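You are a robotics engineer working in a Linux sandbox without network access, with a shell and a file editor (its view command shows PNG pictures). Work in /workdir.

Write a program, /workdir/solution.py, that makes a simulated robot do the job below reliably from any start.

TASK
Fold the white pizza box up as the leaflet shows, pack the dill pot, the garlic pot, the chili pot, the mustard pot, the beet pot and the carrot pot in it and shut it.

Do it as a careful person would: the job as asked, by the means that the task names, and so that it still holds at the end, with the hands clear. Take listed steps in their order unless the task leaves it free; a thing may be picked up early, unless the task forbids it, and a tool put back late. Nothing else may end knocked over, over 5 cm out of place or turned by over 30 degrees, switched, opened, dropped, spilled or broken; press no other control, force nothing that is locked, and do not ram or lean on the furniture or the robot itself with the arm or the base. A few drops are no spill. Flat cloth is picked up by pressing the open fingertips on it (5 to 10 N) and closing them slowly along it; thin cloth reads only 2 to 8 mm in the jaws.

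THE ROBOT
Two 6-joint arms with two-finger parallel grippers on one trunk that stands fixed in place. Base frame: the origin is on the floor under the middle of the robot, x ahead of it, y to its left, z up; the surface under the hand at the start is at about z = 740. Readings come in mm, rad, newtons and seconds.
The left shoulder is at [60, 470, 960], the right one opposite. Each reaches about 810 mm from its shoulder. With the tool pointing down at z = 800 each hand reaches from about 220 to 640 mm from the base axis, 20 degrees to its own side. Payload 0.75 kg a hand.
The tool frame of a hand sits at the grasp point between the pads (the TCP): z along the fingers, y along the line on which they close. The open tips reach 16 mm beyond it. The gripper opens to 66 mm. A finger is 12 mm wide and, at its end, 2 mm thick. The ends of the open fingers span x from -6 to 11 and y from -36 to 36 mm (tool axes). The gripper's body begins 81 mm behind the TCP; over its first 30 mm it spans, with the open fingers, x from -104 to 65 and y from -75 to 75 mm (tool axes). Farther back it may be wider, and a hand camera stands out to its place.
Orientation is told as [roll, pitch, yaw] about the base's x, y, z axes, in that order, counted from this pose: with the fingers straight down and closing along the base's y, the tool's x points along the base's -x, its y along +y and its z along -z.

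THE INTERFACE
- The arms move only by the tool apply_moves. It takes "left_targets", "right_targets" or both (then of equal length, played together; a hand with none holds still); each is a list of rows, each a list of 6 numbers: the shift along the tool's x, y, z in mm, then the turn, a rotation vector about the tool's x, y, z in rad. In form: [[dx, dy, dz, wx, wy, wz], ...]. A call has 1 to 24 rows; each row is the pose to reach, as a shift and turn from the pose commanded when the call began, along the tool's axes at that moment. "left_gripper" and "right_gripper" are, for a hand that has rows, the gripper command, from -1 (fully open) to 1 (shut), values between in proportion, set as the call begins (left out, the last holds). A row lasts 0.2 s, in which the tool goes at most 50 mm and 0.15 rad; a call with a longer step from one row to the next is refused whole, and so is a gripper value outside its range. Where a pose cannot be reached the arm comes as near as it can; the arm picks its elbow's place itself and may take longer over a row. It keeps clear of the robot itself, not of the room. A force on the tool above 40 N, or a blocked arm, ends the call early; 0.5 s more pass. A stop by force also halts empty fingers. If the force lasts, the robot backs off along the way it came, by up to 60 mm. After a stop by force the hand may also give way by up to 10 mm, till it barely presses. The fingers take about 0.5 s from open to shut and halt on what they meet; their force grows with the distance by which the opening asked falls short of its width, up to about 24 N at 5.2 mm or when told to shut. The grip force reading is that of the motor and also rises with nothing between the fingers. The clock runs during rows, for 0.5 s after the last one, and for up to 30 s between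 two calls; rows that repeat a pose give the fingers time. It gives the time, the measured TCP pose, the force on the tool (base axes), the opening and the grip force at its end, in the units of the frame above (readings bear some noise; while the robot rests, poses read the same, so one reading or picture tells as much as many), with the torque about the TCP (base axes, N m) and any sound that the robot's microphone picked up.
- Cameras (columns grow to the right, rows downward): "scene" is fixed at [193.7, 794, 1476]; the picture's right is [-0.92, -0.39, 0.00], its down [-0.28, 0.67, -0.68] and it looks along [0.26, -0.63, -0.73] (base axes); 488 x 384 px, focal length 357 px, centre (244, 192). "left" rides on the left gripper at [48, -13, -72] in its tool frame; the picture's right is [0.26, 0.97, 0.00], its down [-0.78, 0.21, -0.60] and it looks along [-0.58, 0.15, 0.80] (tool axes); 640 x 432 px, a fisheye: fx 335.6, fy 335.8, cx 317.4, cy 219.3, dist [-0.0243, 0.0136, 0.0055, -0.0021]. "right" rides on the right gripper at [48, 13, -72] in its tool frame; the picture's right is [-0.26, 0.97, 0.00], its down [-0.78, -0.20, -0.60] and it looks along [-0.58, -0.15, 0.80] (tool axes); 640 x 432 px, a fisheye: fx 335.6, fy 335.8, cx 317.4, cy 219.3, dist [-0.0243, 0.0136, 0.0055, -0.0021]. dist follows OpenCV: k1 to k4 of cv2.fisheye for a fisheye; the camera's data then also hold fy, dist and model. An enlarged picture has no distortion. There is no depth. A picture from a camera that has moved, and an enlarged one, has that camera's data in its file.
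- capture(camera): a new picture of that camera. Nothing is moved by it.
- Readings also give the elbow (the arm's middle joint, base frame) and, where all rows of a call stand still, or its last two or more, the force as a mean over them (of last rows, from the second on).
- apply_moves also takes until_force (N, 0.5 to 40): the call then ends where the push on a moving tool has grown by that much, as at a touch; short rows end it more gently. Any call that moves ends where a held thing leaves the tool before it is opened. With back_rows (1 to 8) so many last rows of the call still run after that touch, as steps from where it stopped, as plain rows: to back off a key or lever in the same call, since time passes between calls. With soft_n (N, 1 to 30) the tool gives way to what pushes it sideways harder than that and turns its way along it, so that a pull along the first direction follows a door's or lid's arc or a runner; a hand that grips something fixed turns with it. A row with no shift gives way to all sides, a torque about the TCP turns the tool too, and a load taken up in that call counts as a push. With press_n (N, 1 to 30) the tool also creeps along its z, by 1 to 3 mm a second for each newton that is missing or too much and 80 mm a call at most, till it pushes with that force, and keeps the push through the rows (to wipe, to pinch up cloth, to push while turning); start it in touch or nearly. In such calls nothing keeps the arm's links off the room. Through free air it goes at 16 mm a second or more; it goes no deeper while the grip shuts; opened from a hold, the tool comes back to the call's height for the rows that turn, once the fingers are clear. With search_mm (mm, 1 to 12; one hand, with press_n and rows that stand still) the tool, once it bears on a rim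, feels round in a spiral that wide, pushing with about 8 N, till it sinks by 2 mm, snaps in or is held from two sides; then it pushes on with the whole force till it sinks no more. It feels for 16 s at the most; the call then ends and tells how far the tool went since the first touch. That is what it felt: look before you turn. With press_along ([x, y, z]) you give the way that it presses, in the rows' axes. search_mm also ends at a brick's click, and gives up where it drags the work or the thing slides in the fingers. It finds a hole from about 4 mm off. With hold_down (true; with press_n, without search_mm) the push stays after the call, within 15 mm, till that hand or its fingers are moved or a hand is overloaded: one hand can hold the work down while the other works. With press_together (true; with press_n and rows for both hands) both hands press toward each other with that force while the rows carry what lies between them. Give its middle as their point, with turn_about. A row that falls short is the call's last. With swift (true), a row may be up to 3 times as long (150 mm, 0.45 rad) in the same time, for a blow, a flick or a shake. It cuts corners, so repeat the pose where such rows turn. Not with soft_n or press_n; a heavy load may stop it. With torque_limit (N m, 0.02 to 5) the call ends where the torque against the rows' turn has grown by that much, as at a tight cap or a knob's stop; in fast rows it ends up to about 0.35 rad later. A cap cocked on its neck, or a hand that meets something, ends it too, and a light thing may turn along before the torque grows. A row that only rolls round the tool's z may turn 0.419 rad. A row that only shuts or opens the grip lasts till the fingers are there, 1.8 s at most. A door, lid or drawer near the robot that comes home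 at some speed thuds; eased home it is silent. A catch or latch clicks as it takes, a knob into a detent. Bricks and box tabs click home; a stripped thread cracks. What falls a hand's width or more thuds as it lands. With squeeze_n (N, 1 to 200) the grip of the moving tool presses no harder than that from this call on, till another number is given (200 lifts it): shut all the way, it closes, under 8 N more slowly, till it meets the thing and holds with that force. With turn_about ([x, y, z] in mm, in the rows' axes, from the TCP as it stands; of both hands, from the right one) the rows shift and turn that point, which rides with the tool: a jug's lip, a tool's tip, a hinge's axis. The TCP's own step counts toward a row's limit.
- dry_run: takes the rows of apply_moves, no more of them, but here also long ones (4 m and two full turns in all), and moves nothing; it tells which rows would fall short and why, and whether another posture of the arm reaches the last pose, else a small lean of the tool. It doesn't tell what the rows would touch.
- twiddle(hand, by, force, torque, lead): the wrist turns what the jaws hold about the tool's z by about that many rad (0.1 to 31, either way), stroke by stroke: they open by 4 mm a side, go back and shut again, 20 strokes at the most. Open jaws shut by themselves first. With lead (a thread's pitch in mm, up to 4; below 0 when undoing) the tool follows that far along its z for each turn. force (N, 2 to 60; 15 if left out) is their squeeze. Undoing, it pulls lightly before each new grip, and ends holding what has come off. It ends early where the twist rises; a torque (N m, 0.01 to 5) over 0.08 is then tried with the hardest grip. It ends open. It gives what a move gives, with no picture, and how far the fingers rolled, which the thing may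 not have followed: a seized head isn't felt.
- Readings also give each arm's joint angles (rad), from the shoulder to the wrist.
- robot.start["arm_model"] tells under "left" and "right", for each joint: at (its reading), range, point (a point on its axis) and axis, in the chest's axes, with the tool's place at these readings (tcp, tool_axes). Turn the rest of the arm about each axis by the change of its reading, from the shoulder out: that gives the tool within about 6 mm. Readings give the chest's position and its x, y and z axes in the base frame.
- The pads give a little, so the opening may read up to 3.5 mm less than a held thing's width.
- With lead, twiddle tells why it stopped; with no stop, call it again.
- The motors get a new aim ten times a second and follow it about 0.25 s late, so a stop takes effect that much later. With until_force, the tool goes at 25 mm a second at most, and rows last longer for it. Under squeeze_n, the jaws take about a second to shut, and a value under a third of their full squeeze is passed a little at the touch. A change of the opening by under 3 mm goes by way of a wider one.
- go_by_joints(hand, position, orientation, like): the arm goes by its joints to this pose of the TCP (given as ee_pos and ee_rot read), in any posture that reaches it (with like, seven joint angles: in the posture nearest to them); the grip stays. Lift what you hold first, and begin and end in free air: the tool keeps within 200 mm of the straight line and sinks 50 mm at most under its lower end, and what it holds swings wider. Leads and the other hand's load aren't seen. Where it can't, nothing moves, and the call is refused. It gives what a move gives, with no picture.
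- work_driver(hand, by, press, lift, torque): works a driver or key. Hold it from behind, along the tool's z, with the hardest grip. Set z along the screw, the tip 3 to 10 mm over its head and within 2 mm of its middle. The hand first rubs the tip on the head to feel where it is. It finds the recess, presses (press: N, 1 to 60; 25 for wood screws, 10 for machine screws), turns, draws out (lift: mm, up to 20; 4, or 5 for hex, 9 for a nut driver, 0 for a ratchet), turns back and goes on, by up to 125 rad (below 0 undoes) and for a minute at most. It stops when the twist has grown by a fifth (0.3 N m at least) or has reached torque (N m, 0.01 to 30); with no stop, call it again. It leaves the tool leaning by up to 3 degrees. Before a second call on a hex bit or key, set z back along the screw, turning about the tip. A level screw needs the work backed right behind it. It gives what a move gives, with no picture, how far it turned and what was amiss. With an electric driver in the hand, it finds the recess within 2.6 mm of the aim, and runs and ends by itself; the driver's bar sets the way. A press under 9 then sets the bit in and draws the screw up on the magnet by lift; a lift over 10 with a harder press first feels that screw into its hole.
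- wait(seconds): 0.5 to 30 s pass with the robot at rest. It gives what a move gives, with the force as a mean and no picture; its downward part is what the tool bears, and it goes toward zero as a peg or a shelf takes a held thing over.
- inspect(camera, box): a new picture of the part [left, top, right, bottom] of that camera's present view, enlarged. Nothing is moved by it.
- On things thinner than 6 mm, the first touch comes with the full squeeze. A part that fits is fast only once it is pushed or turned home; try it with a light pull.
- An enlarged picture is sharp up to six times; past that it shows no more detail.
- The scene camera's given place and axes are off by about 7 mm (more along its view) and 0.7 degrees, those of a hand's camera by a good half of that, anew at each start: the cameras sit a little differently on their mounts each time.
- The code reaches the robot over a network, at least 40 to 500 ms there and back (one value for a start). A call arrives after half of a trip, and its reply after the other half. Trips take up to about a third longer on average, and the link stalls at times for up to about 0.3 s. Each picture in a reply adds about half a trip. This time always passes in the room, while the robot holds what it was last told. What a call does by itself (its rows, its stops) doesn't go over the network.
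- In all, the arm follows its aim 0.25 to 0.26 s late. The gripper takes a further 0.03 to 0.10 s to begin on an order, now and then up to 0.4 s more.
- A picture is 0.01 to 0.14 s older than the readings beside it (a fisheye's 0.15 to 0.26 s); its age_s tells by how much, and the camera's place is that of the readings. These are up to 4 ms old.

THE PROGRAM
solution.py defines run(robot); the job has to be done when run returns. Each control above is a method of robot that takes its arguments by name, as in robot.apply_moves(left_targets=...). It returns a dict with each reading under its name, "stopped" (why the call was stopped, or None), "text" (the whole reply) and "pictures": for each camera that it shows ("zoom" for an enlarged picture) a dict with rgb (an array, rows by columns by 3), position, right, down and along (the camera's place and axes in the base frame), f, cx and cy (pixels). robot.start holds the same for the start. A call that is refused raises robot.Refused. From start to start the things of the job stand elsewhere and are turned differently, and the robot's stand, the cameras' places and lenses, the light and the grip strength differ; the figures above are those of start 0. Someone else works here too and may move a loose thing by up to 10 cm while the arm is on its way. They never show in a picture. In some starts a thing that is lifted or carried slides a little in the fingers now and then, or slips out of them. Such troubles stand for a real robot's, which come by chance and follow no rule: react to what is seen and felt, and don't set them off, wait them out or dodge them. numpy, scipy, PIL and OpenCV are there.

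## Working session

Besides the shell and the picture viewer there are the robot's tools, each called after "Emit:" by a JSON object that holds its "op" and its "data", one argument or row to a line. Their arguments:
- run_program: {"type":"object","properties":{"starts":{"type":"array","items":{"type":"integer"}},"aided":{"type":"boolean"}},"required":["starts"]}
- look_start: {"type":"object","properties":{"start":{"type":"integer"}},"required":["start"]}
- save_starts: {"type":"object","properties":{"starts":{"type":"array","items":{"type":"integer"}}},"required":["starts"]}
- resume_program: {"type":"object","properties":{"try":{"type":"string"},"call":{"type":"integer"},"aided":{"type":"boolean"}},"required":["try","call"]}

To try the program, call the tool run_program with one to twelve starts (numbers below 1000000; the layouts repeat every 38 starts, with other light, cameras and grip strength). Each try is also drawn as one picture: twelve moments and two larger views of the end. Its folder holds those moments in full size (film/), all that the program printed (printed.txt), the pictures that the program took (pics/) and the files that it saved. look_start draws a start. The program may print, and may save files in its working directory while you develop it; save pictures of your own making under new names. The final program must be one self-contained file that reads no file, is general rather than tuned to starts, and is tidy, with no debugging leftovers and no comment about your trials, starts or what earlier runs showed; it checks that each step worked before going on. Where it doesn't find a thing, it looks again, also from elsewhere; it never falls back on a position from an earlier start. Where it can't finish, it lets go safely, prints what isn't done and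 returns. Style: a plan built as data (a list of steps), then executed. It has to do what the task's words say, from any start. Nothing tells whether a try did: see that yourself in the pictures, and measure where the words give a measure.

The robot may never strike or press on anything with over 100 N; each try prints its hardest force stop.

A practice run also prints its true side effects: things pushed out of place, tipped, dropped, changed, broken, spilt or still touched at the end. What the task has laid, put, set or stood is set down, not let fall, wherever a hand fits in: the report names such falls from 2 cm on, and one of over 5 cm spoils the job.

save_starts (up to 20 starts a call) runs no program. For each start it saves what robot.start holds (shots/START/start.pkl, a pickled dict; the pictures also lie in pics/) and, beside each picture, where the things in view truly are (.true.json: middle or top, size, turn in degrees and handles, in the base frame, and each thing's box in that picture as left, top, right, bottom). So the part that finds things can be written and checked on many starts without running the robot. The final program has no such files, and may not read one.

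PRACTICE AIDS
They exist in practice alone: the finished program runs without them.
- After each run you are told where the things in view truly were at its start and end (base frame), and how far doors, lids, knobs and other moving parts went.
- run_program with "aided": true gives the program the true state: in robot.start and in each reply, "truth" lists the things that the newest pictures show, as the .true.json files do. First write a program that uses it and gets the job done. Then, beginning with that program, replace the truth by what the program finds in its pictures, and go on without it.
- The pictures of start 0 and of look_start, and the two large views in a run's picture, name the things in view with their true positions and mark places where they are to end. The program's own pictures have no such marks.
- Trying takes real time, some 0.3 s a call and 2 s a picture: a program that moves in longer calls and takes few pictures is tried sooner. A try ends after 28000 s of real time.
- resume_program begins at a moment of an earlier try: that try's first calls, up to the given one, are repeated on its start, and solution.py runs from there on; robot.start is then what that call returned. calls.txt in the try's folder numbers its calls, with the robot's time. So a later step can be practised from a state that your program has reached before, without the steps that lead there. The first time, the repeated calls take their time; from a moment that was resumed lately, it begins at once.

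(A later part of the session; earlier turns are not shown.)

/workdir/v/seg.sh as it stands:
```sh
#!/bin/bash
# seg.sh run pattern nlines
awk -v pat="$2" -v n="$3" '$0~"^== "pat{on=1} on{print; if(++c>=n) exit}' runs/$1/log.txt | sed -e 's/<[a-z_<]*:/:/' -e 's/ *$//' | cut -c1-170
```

```bash
cd /workdir; cat exp.py; wc -l src/*.py; v/seg.sh 060_start69 "shut the lid" 140
```

```text
def vary(S):
    bad={45:1,72:1,75:4,59:4}.get(S,0); pt=Lid.push_through; n=[0]
    def f(s,keys):
        n[0]+=1
        if n[0]<=bad: keys=[(a,l,w+10*(w==32)) for a,l,w in keys]; LOG('SABOTAGE')
        return pt(s,keys)
    Lid.push_through=f
  166 src/1_base.py
  127 src/2_box.py
   73 src/3_see.py
  312 src/3b_track.py
  319 src/4_arms.py
  697 src/5_fold.py
  199 src/6_pots.py
  126 src/7_plan.py
 2019 total
== shut the lid 1893 t=3146 real 2374
1894 rise<look<_l2: A 0 40 256 B -26 -20 256 ph 0 w 66/0 F -1 1 -2 | 28 -1 61 92 87 89 89 84 88 89 | 1 -0 0
1895 swing: A -3 65 285 B 62 72 284 ph -0 w 66/0 F -1 -3 1 | 28 -1 61 92 87 89 89 84 88 89 | 1 -0 0
1896 jaws: A -3 65 284 B 62 73 284 ph -0 w 66/0 F -2 -3 2 | 28 -1 61 92 87 89 89 84 88 89 | 1 -0 0
1897 TRACK 1 0.88 no bw,l [402.2 160.9] -6.3 fw=90 wt=82 iw=98 bw=29 l=-2 lf=60 ls=88 lfe=90 lbe=84 llw=91 rs=89 rfe=90 rbe=88 rlw=87 ERR [-0.2 -0. ] -0.2 wt-6 iw+7 0.7s
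1898 swing: A 32 68 308 B 71 15 308 ph 0 w 66/0 F 1 3 -1 | 28 -1 61 92 87 89 89 84 88 89 | 1 -0 0
1899 jaws: A 32 68 308 B 71 15 308 ph 0 w 66/0 F 1 3 -1 | 28 -1 61 92 87 89 89 84 88 89 | 1 -0 0
1900 TRACK 2 0.89 ok bw,l [401.9 160.2] -6.3 fw=91 wt=82 iw=98 bw=28 l=-1 lf=60 ls=89 lfe=90 lbe=84 llw=91 rs=89 rfe=90 rbe=87 rlw=87 ERR [-0.4 -0.7] -0.2 wt-6 iw+7 1.4s
1901 swing: R -491 -66 243 w 0/26 F -2 1 0 | 28 -1 61 92 87 89 89 84 88 89 | 1 -0 0
1902 swing: R -267 10 200 w 0/26 F -3 -0 1 | 28 -1 61 92 87 89 89 84 88 89 | 1 -0 0
1903 swing: R -198 129 134 w 0/26 F -3 0 2 | 28 -1 61 92 87 89 89 84 88 89 | 1 -0 0
1904 to: R -171 113 65 w 0/26 F -2 0 1 | 28 -1 61 92 87 89 89 84 88 89 | 1 -0 0
1905 to: R -169 111 66 w 0/26 F -4 1 1 | 28 -1 61 92 87 89 89 84 88 89 | 1 -0 0
1906 __init__: R -170 111 51 w 0/25 F -3 -0 2 | 28 -1 61 92 87 89 89 84 88 89 | 1 -0 0
1907 press: R -169 111 51 w 0/26 F -3 1 15 | 28 -1 61 92 87 89 89 84 88 90 | 1 -0 0
1908 swing: A 150 22 208 B 212 18 187 ph -19 w 66/0 F 1 -4 -0 | 28 -1 61 92 87 89 89 84 88 90 | 1 -0 0
1909 swing: A 158 21 165 B 220 21 142 ph -20 w 66/0 F -0 1 1 | 28 -1 61 92 87 89 89 84 88 90 | 1 -0 0
1910 to: A 134 -1 100 B 196 -1 78 ph -20 w 66/0 F -0 2 0 | 28 -1 61 92 87 89 89 84 88 90 | 1 -0 0
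1911 to: A 134 -1 99 B 196 -1 77 ph -20 w 66/0 F 0 -2 -2 | 28 -1 61 92 87 89 89 84 88 90 | 1 -0 0
1912 to: A 135 -1 102 B 197 -0 79 ph -20 w 66/0 F -0 -2 -2 | 28 -1 61 92 87 89 89 84 88 90 | 1 -0 0
1913 push_to: A -39 -0 219 B 22 -0 197 ph -20 w 66/0 F 2 4 -1 | 28 8 61 92 87 89 89 84 88 90 | 1 -1 0
1914 push_to: A -149 -1 183 B -87 -1 160 ph -20 w 66/0 F 2 3 2 | 28 39 61 92 87 89 89 84 88 90 | 1 -1 0
1915 push_through: A -165 -2 163 B -100 -2 147 ph -14 w 66/0 F 3 3 -0 | 28 46 61 92 87 89 89 84 88 90 | 1 -1 0
1916 push_through: A -177 -2 141 B -112 -2 134 ph -7 w 66/0 F 3 2 -0 | 28 54 61 92 87 89 89 84 88 90 | 1 -1 0
1917 push_through: A -188 -2 119 B -122 -2 119 ph 0 w 66/0 F 4 4 0 | 28 61 61 92 87 89 89 84 88 90 | 1 -1 0
1918 push_through: A -196 -2 83 B -132 -2 97 ph 12 w 66/0 F 4 2 2 | 28 71 61 92 87 89 89 84 88 90 | 1 -1 0
1919 push_through: A -188 -0 84 B -134 -0 99 ph 16 w 56/1 F 4 2 -0 | 28 71 65 92 87 89 89 84 88 90 | 1 -1 0
1920 push_through: A -176 0 83 B -135 0 99 ph 22 w 44/0 F 2 3 1 | 28 75 74 92 87 89 89 84 88 90 | 1 -1 0
1921 push_through: A -166 4 82 B -140 4 100 ph 34 w 32/0 F 1 3 1 | 28 76 94 92 87 89 89 84 88 90 | 1 -1 0
1922 push_through: A -168 3 72 B -141 3 91 ph 35 w 32/1 F 2 3 2 | 28 79 96 92 87 89 89 84 88 90 | 1 -1 0
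1923 push_through: A -169 3 63 B -143 2 82 ph 37 w 32/1 F 3 3 1 | 28 82 95 92 87 89 89 84 88 90 | 1 -1 0
1924 push_through: A -181 2 76 B -138 2 83 ph 10 w 43/2 F -0 1 7 | 28 80 90 92 87 89 89 84 88 90 | 1 -1 0
1925 push_through: A -184 2 92 B -140 2 84 ph -10 w 45/0 F 0 0 7 | 28 77 94 92 87 89 89 84 88 90 | 1 -1 0
1926 leave: R -167 110 51 w 0/26 F -1 0 1 | 28 77 93 92 87 89 89 84 88 89 | 1 -2 0
1927 leave: R -198 126 128 w 0/26 F 4 -1 -3 | 28 81 88 92 88 89 89 84 88 89 | -0 -1 1
1928 swing: R -379 -62 225 w 66/0 F 3 -2 -1 | 28 81 88 92 87 89 89 84 88 89 | -0 -1 1
1929 swing: R -559 -20 235 w 66/0 F 3 -2 -1 | 28 81 88 92 87 89 89 84 88 89 | -0 -1 1
1930 swing: R -580 59 261 w 66/0 F 2 -2 1 | 28 81 88 92 87 89 89 84 88 89 | -0 -1 1
1931 shut_lid: A -184 -2 92 B -141 -2 83 ph -11 w 45/1 F 6 7 19 | 28 81 88 92 87 89 89 84 88 89 | -2 -3 1
1932 push_through: A -198 1 83 B -134 1 97 ph 12 w 65/0 F 4 3 0 | 28 81 88 92 87 89 89 84 88 89 | 2 -4 1
1933 push_through: A -186 0 84 B -133 -0 99 ph 16 w 56/0 F 4 4 0 | 28 81 88 92 87 89 89 84 88 89 | 2 -4 1
1934 push_through: A -174 1 82 B -134 1 99 ph 22 w 44/0 F 4 3 0 | 28 81 88 92 87 89 89 84 88 89 | 2 -4 1
1935 push_through: A -162 2 81 B -136 2 99 ph 34 w 32/0 F 4 4 1 | 28 81 88 92 87 89 89 84 88 89 | 7 -2 1
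1936 push_through: A -164 2 73 B -138 1 91 ph 35 w 31/0 F 3 3 1 | 28 81 88 92 87 89 89 84 88 89 | 8 -2 1
1937 push_through: A -166 0 66 B -140 -0 85 ph 37 w 32/1 F 5 4 5 | 28 81 88 92 87 89 89 84 88 89 | 8 -2 1
1938 push_through: A -179 -1 77 B -137 -1 85 ph 10 w 43/3 F -1 -1 7 | 28 81 88 92 87 89 89 84 88 89 | 6 -3 1
1939 push_through: A -181 -2 93 B -138 -2 85 ph -10 w 44/1 F -1 -3 6 | 28 81 88 92 87 89 89 84 88 89 | 5 -4 2
1940 shut_lid: A -183 -5 93 B -140 -5 85 ph -11 w 44/1 F 4 7 21 | 28 81 88 92 87 89 89 84 88 89 | 3 -6 2
1941 push_through: A -198 -0 83 B -134 -0 96 ph 12 w 66/0 F 4 3 1 | 28 81 88 92 87 89 89 84 88 89 | 6 -6 2
1942 push_through: A -186 -1 83 B -132 -1 99 ph 16 w 56/0 F 4 3 0 | 28 81 88 92 87 89 89 84 88 89 | 6 -6 2
1943 push_through: A -173 -0 82 B -132 -1 99 ph 22 w 44/0 F 3 3 -0 | 28 81 88 92 87 89 89 84 88 89 | 6 -6 2
1944 push_through: A -162 2 81 B -135 2 99 ph 34 w 32/0 F 5 3 1 | 28 81 88 92 87 89 89 84 88 89 | 8 -6 1
1945 push_through: A -164 1 72 B -138 1 91 ph 35 w 32/0 F 4 4 1 | 28 81 88 92 87 89 89 84 88 89 | 8 -5 2
1946 push_through: A -165 1 66 B -139 1 85 ph 37 w 32/2 F 5 4 5 | 28 81 88 92 87 89 89 84 88 89 | 9 -5 2
1947 push_through: A -179 -0 77 B -137 -0 84 ph 10 w 43/2 F -2 -0 6 | 28 81 88 92 87 89 89 84 88 89 | 6 -8 1
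1948 push_through: A -181 -2 93 B -137 -2 85 ph -10 w 44/0 F 0 -0 5 | 28 81 88 92 87 89 89 84 88 89 | 5 -9 2
1949 shut_lid: A -182 -3 92 B -138 -3 84 ph -10 w 44/1 F 7 9 19 | 28 81 88 92 87 89 89 84 88 89 | 4 -10 2
1950 push_through: A -199 2 82 B -134 1 96 ph 12 w 66/0 F 3 3 -0 | 28 81 88 92 87 89 89 84 88 89 | 7 -10 2
1951 push_through: A -186 1 82 B -133 0 98 ph 16 w 56/0 F 4 3 1 | 28 81 88 92 87 89 89 84 88 89 | 7 -10 2
1952 push_through: A -174 1 81 B -133 1 98 ph 22 w 44/0 F 3 4 1 | 28 81 88 92 87 89 89 84 88 89 | 7 -10 2
1953 push_through: A -162 2 80 B -136 2 98 ph 34 w 32/0 F 3 5 1 | 28 81 88 92 87 89 89 84 88 89 | 8 -10 2
1954 push_through: A -164 2 72 B -138 2 90 ph 35 w 32/0 F 4 3 1 | 28 81 88 92 87 89 89 84 88 89 | 8 -10 2
1955 push_through: A -165 1 66 B -139 0 85 ph 37 w 32/1 F 4 4 5 | 28 81 88 92 87 89 89 84 88 89 | 9 -9 2
1956 push_through: A -179 -1 77 B -137 -1 84 ph 10 w 43/1 F -1 -1 6 | 28 81 88 92 87 89 89 84 88 89 | 7 -9 2
1957 push_through: A -181 -3 92 B -138 -3 85 ph -10 w 44/1 F -1 -2 6 | 28 81 88 92 87 89 89 84 88 89 | 5 -10 2
>> Trouble (shut the lid): the lid flap does not go inside the front wall
1958 let_go: A -191 -2 95 B -127 -2 84 ph -10 w 64/0 F 0 1 -2 | 28 81 88 92 87 89 89 84 88 89 | 5 -10 2
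1959 let_go: A -181 14 141 B -118 14 131 ph -10 w 64/0 F -3 -4 -1 | 28 81 88 92 87 89 89 84 88 89 | 5 -10 2
1960 swing: A 27 136 265 B 90 121 264 ph -0 w 64/0 F -2 -3 0 | 86 81 88 92 87 89 89 89 89 89 | 5 -11 2
1961 swing: A -51 64 283 B 13 71 283 ph 0 w 64/0 F 2 4 -2 | 86 81 88 92 87 89 89 89 89 89 | 5 -11 2
1962 jaws: A -51 64 283 B 13 71 283 ph 0 w 64/0 F 2 2 -2 | 86 81 88 92 87 89 89 89 89 89 | 5 -11 2
1963 TRACK 1 1.36 ok bw,l [418.8 164.2] -4.1 fw=90 wt=82 iw=98 bw=88 l=85 lf=63 ls=90 lfe=90 lbe=82 llw=91 rs=91 rfe=90 rbe=87 rlw=87 ERR [1.7 1.9] 0.0 wt-6 iw+7 l+4 lf-2
1964 swing: A -9 56 283 B -2 -7 282 ph -0 w 64/0 F 2 4 -2 | 86 81 88 92 87 89 89 89 89 89 | -2 2 -0
1965 jaws: A -9 56 283 B -1 -8 283 ph -0 w 64/0 F 2 3 -2 | 86 81 88 92 87 89 89 89 89 89 | -2 2 -0
1966 TRACK 1 0.38 no bw,l [415.6 157.5] -4.3 fw=90 wt=82 iw=98 bw=80 l=86 lf=65 ls=91 lfe=90 lbe=82 llw=91 rs=91 rfe=90 rbe=87 rlw=87 ERR [-1. -5.] -0.2 wt-6 iw+7 bw-6 l+
1967 swing: A -57 64 306 B 6 71 306 ph 0 w 64/0 F -2 -3 1 | 86 81 88 92 87 89 89 89 89 89 | -2 2 -0
1968 jaws: A -57 65 307 B 7 72 307 ph 0 w 64/0 F -1 -1 -0 | 86 81 88 92 87 89 89 89 89 89 | -2 2 -0
1969 TRACK 2 1.43 ok bw,l [415.9 161.4] -4.2 fw=90 wt=82 iw=98 bw=85 l=82 lf=64 ls=92 lfe=90 lbe=82 llw=91 rs=90 rfe=90 rbe=87 rlw=87 ERR [-1.  -1.1] -0.1 wt-6 iw+7 lf-25
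1969 POTS
1970 swing: A -11 22 281 B 49 22 259 ph -20 w 64/0 F -2 -3 2 | 86 81 88 92 87 89 89 89 89 89 | 1 -1 0
1971 to: A -35 1 219 B 25 1 197 ph -20 w 64/0 F 0 -1 2 | 86 81 88 92 87 89 89 89 89 89 | 1 -1 0
1972 push_to: A -149 0 181 B -89 0 160 ph -20 w 64/0 F 2 3 1 | 86 81 88 92 87 89 89 89 89 89 | 1 -1 0
1973 push_through: A -165 0 161 B -103 0 146 ph -14 w 64/0 F 3 3 -1 | 86 81 88 92 87 89 89 89 89 89 | 1 -1 0
1974 push_through: A -178 0 140 B -114 0 133 ph -7 w 64/0 F 4 3 0 | 86 81 88 92 87 89 89 89 89 89 | 1 -1 0
1975 push_through: A -188 1 117 B -124 1 118 ph 0 w 64/0 F 4 3 1 | 86 81 88 92 87 89 89 89 89 89 | 1 -1 0
1976 push_through: A -196 1 81 B -134 1 94 ph 12 w 64/0 F 4 3 0 | 86 81 88 92 87 89 89 89 89 89 | 1 -1 0
1977 push_through: A -186 1 81 B -132 1 96 ph 16 w 56/0 F 3 3 -0 | 86 81 88 92 87 89 89 89 89 89 | 1 -1 0
1978 push_through: A -173 1 81 B -132 1 98 ph 22 w 44/0 F 5 3 0 | 86 81 88 92 87 89 89 89 89 89 | 1 -1 0
1979 push_through: A -162 3 80 B -135 3 97 ph 34 w 32/1 F 4 4 0 | 86 81 88 92 87 89 89 89 89 89 | 9 2 1
1980 push_through: A -164 2 71 B -138 2 89 ph 35 w 32/0 F 4 4 0 | 86 81 88 92 87 89 89 89 89 89 | 9 2 1
1981 push_through: A -166 1 66 B -139 1 87 ph 37 w 33/2 F 3 4 7 | 86 81 87 92 88 89 89 89 89 89 | 9 2 1
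1982 push_through: A -179 1 67 B -138 1 74 ph 10 w 42/0 F -5 -5 -1 | 86 84 62 92 88 89 89 89 89 89 | 9 2 1
1983 push_through: A -180 -1 82 B -137 -1 74 ph -10 w 44/0 F -4 -4 0 | 86 83 61 92 88 89 89 89 89 89 | 9 2 1
1984 shut_lid: A -182 -1 79 B -139 -2 71 ph -10 w 44/0 F -0 0 2 | 86 83 61 92 88 89 89 89 89 89 | 9 2 1
1985 shut_lid: A -184 -2 65 B -141 -2 58 ph -10 w 44/0 F 1 1 7 | 86 87 25 92 88 89 89 89 89 89 | 9 2 1
1986 shut_lid: A -182 -1 61 B -140 -1 53 ph -10 w 43/0 F -2 -4 14 | 86 90 -10 92 88 89 89 89 89 89 | 9 2 1
1987 wait: A -181 -1 60 B -139 -2 53 ph -10 w 43/0 F 1 -1 15 | 86 92 -18 92 88 89 89 89 89 89 | 9 2 1
1988 shut_lid: A -182 -1 62 B -138 -2 54 ph -10 w 44/0 F 0 -1 -0 | 86 92 -8 92 88 89 89 89 89 89 | 9 2 1
1989 shut_lid: A -181 -2 64 B -138 -2 57 ph -9 w 44/0 F -2 -1 -2 | 86 91 1 92 88 89 89 89 89 89 | 9 2 1
1990 shut_lid: A -181 0 71 B -138 0 64 ph -9 w 44/0 F -3 -3 -1 | 86 88 2 92 88 89 89 89 89 89 | 9 2 1
1991 shut_lid: A -182 -2 87 B -138 -2 80 ph -9 w 44/0 F -2 -2 0 | 86 83 2 92 88 89 89 89 89 89 | 10 2 1
1992 shut_lid: A -181 0 114 B -138 0 107 ph -9 w 44/0 F 1 -1 -3 | 86 76 5 92 88 89 89 89 89 89 | 10 2 1
1993 shut_lid: A -181 -1 174 B -137 -1 167 ph -9 w 44/0 F -1 -0 -2 | 86 61 5 92 88 89 89 89 89 89 | 10 2 1
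1994 rise<look<_l2: A -181 -1 263 B -138 -1 256 ph -9 w 44/0 F -1 -0 -1 | 86 56 5 92 88 89 89 89 89 89 | 10 2 1
1995 swing: A -24 68 283 B 15 15 282 ph -0 w 66/0 F -2 -5 1 | 51 56 5 92 88 89 89 89 88 89 | 10 2 1
1996 jaws: A -23 69 282 B 16 16 282 ph -0 w 66/0 F -2 -5 2 | 51 56 5 92 88 89 89 89 88 89 | 10 2 1
1997 TRACK 1 -0.10 no bw,l [415.6 167.5] -3.4 fw=91 wt=82 iw=98 bw=88 l=94 lf=88 ls=89 lfe=90 lbe=82 llw=91 rs=88 rfe=90 rbe=87 rlw=87 ERR [-0.8 -2.9] -0.3 wt-6 iw+7 bw+3
1998 swing: A -2 40 307 B -28 -21 307 ph -0 w 66/0 F 1 4 -2 | 51 56 5 92 88 89 89 89 88 89 | 10 2 1
1999 jaws: A -2 39 307 B -28 -21 307 ph -0 w 66/0 F 2 4 -2 | 51 56 5 92 88 89 89 89 88 89 | 10 2 1
2000 TRACK 2 -1.12 no bw,l [414.1 158.5] -3.0 fw=90 wt=82 iw=98 bw=85 l=90 lf=88 ls=90 lfe=90 lbe=82 llw=91 rs=88 rfe=90 rbe=87 rlw=87 ERR [ -1.9 -12. ] 0.1 wt-6 iw+7 bw+
2001 swing: A -59 63 413 B 6 71 413 ph -0 w 66/0 F -0 1 -2 | 51 56 5 92 88 89 89 89 88 89 | 10 2 1
2002 jaws: A -59 63 414 B 6 71 414 ph -0 w 66/0 F 0 -0 -2 | 51 56 5 92 88 89 89 89 88 89 | 10 2 1
2003 TRACK 3 0.31 no bw,l [415.4 169. ] -3.4 fw=91 wt=82 iw=98 bw=51 l=56 lf=87 ls=90 lfe=90 lbe=82 llw=92 rs=89 rfe=90 rbe=87 rlw=89 ERR [-1.1 -1.4] -0.2 wt-6 iw+7 lf+82
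2004 swing: A -49 69 432 B -23 129 432 ph 0 w 66/0 F -2 -4 3 | 51 56 5 92 88 89 89 89 88 89 | 10 2 1
2005 jaws: A -49 70 432 B -23 130 432 ph 0 w 66/0 F -3 -4 3 | 51 56 5 92 88 89 89 89 88 89 | 10 2 1
2006 TRACK 4 0.30 no bw,l [416.7 162.5] -3.4 fw=98 wt=82 iw=98 bw=87 l=91 lf=88 ls=87 lfe=91 lbe=82 llw=91 rs=91 rfe=89 rbe=87 rlw=87 ERR [ 0.5 -7.9] -0.2 fw+9 wt-6 iw+7 
2007 swing: A -52 3 342 B -90 56 342 ph 0 w 66/0 F 1 1 0 | 51 56 5 92 88 89 89 89 88 89 | 10 2 1
2008 jaws: A -52 3 340 B -91 55 340 ph 0 w 66/0 F 1 2 -2 | 51 56 5 92 88 89 89 89 88 89 | 10 2 1
2009 TRACK 5 0.50 no bw,l [414.1 164.6] -3.4 fw=97 wt=82 iw=98 bw=43 l=63 lf=87 ls=91 lfe=88 lbe=82 llw=92 rs=89 rfe=88 rbe=87 rlw=86 ERR [-2.2 -5.8] -0.2 fw+7 wt-6 iw+7 
>> Trouble (shut the lid): the box cannot be made out
2010 swing: A 4 108 284 B 69 117 284 ph -0 w 66/0 F -2 -3 1 | 51 56 5 92 88 89 89 89 88 89 | 10 2 1
2011 swing: A 28 146 264 B 91 128 264 ph -0 w 66/0 F -1 -3 0 | 51 56 5 92 88 89 89 89 88 89 | 10 2 1
2012 swing: A -15 38 281 B -43 -21 281 ph -0 w 66/0 F 3 4 -1 | 51 56 5 92 88 89 89 89 88 89 | 10 2 1
2013 jaws: A -15 37 281 B -44 -22 281 ph -0 w 66/0 F 2 3 -2 | 51 56 5 92 88 89 89 89 88 89 | 10 2 1
2014 TRACK 1 0.25 no bw,l [415.6 168.2] -3.4 fw=91 wt=82 iw=98 bw=50 l=57 lf=88 ls=89 lfe=90 lbe=82 llw=91 rs=89 rfe=90 rbe=87 rlw=87 ERR [-0.8 -2.1] -0.3 wt-6 iw+7 lf+83
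2015 swing: A -15 67 306 B 22 13 306 ph -0 w 66/0 F -2 -4 1 | 51 56 5 92 88 89 89 89 88 89 | 10 2 1
2016 jaws: A -15 68 306 B 22 13 306 ph -0 w 66/0 F -1 -4 2 | 51 56 5 92 88 89 89 89 88 89 | 10 2 1
2017 TRACK 2 0.35 no bw,l [415.8 167.3] -3.4 fw=92 wt=82 iw=98 bw=48 l=59 lf=89 ls=89 lfe=90 lbe=82 llw=91 rs=89 rfe=90 rbe=87 rlw=87 ERR [-0.5 -3. ] -0.3 wt-6 iw+7 lf+83
2018 swing: A -51 64 413 B 14 69 412 ph -0 w 66/0 F 2 4 -5 | 51 56 5 92 88 89 89 89 88 89 | 10 2 1
2019 jaws: A -52 64 412 B 13 69 412 ph -0 w 66/0 F 1 2 -2 | 51 56 5 92 88 89 89 89 88 89 | 10 2 1
2020 TRACK 3 0.45 no bw,l [415.8 168.7] -3.4 fw=91 wt=82 iw=98 bw=50 l=57 lf=87 ls=89 lfe=90 lbe=82 llw=92 rs=89 rfe=90 rbe=87 rlw=89 ERR [-0.6 -1.7] -0.3 wt-6 iw+7 lf+82
2021 swing: A -44 71 432 B -16 130 432 ph 0 w 66/0 F -2 -4 4 | 51 56 5 92 88 89 89 89 88 89 | 10 2 1
2022 jaws: A -44 71 432 B -16 130 432 ph 0 w 66/0 F -3 -4 3 | 51 56 5 92 88 89 89 89 88 89 | 10 2 1
2023 TRACK 4 0.35 no bw,l [416.3 162.6] -3.5 fw=98 wt=82 iw=98 bw=87 l=90 lf=88 ls=88 lfe=90 lbe=83 llw=91 rs=90 rfe=89 rbe=87 rlw=87 ERR [ 0.2 -7.6] -0.4 fw+9 wt-6 iw+7 
2024 swing: A -45 3 337 B -82 57 338 ph 0 w 66/0 F 2 3 -2 | 51 56 5 92 88 89 89 89 88 89 | 10 2 1
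2025 jaws: A -45 2 337 B -82 56 337 ph 0 w 66/0 F 1 3 -1 | 51 56 5 92 88 89 89 89 88 89 | 10 2 1
2026 TRACK 5 0.70 ok bw,l [414.5 164.7] -3.4 fw=97 wt=82 iw=98 bw=43 l=64 lf=87 ls=90 lfe=88 lbe=82 llw=92 rs=89 rfe=88 rbe=87 rlw=87 ERR [-1.8 -5.7] -0.3 fw+7 wt-6 iw+7 
2027 swing: A -34 48 292 B 11 -1 292 ph -0 w 66/0 F -2 -5 2 | 51 56 5 92 88 89 89 89 88 89 | 6 -2 0
2028 swing: A -3 54 282 B 4 -11 282 ph 0 w 66/0 F -1 -4 1 | 51 56 5 92 88 89 89 89 88 89 | 6 -2 0
2029 jaws: A -3 54 282 B 4 -11 282 ph 0 w 66/0 F -2 -4 1 | 51 56 5 92 88 89 89 89 88 89 | 6 -2 0
```

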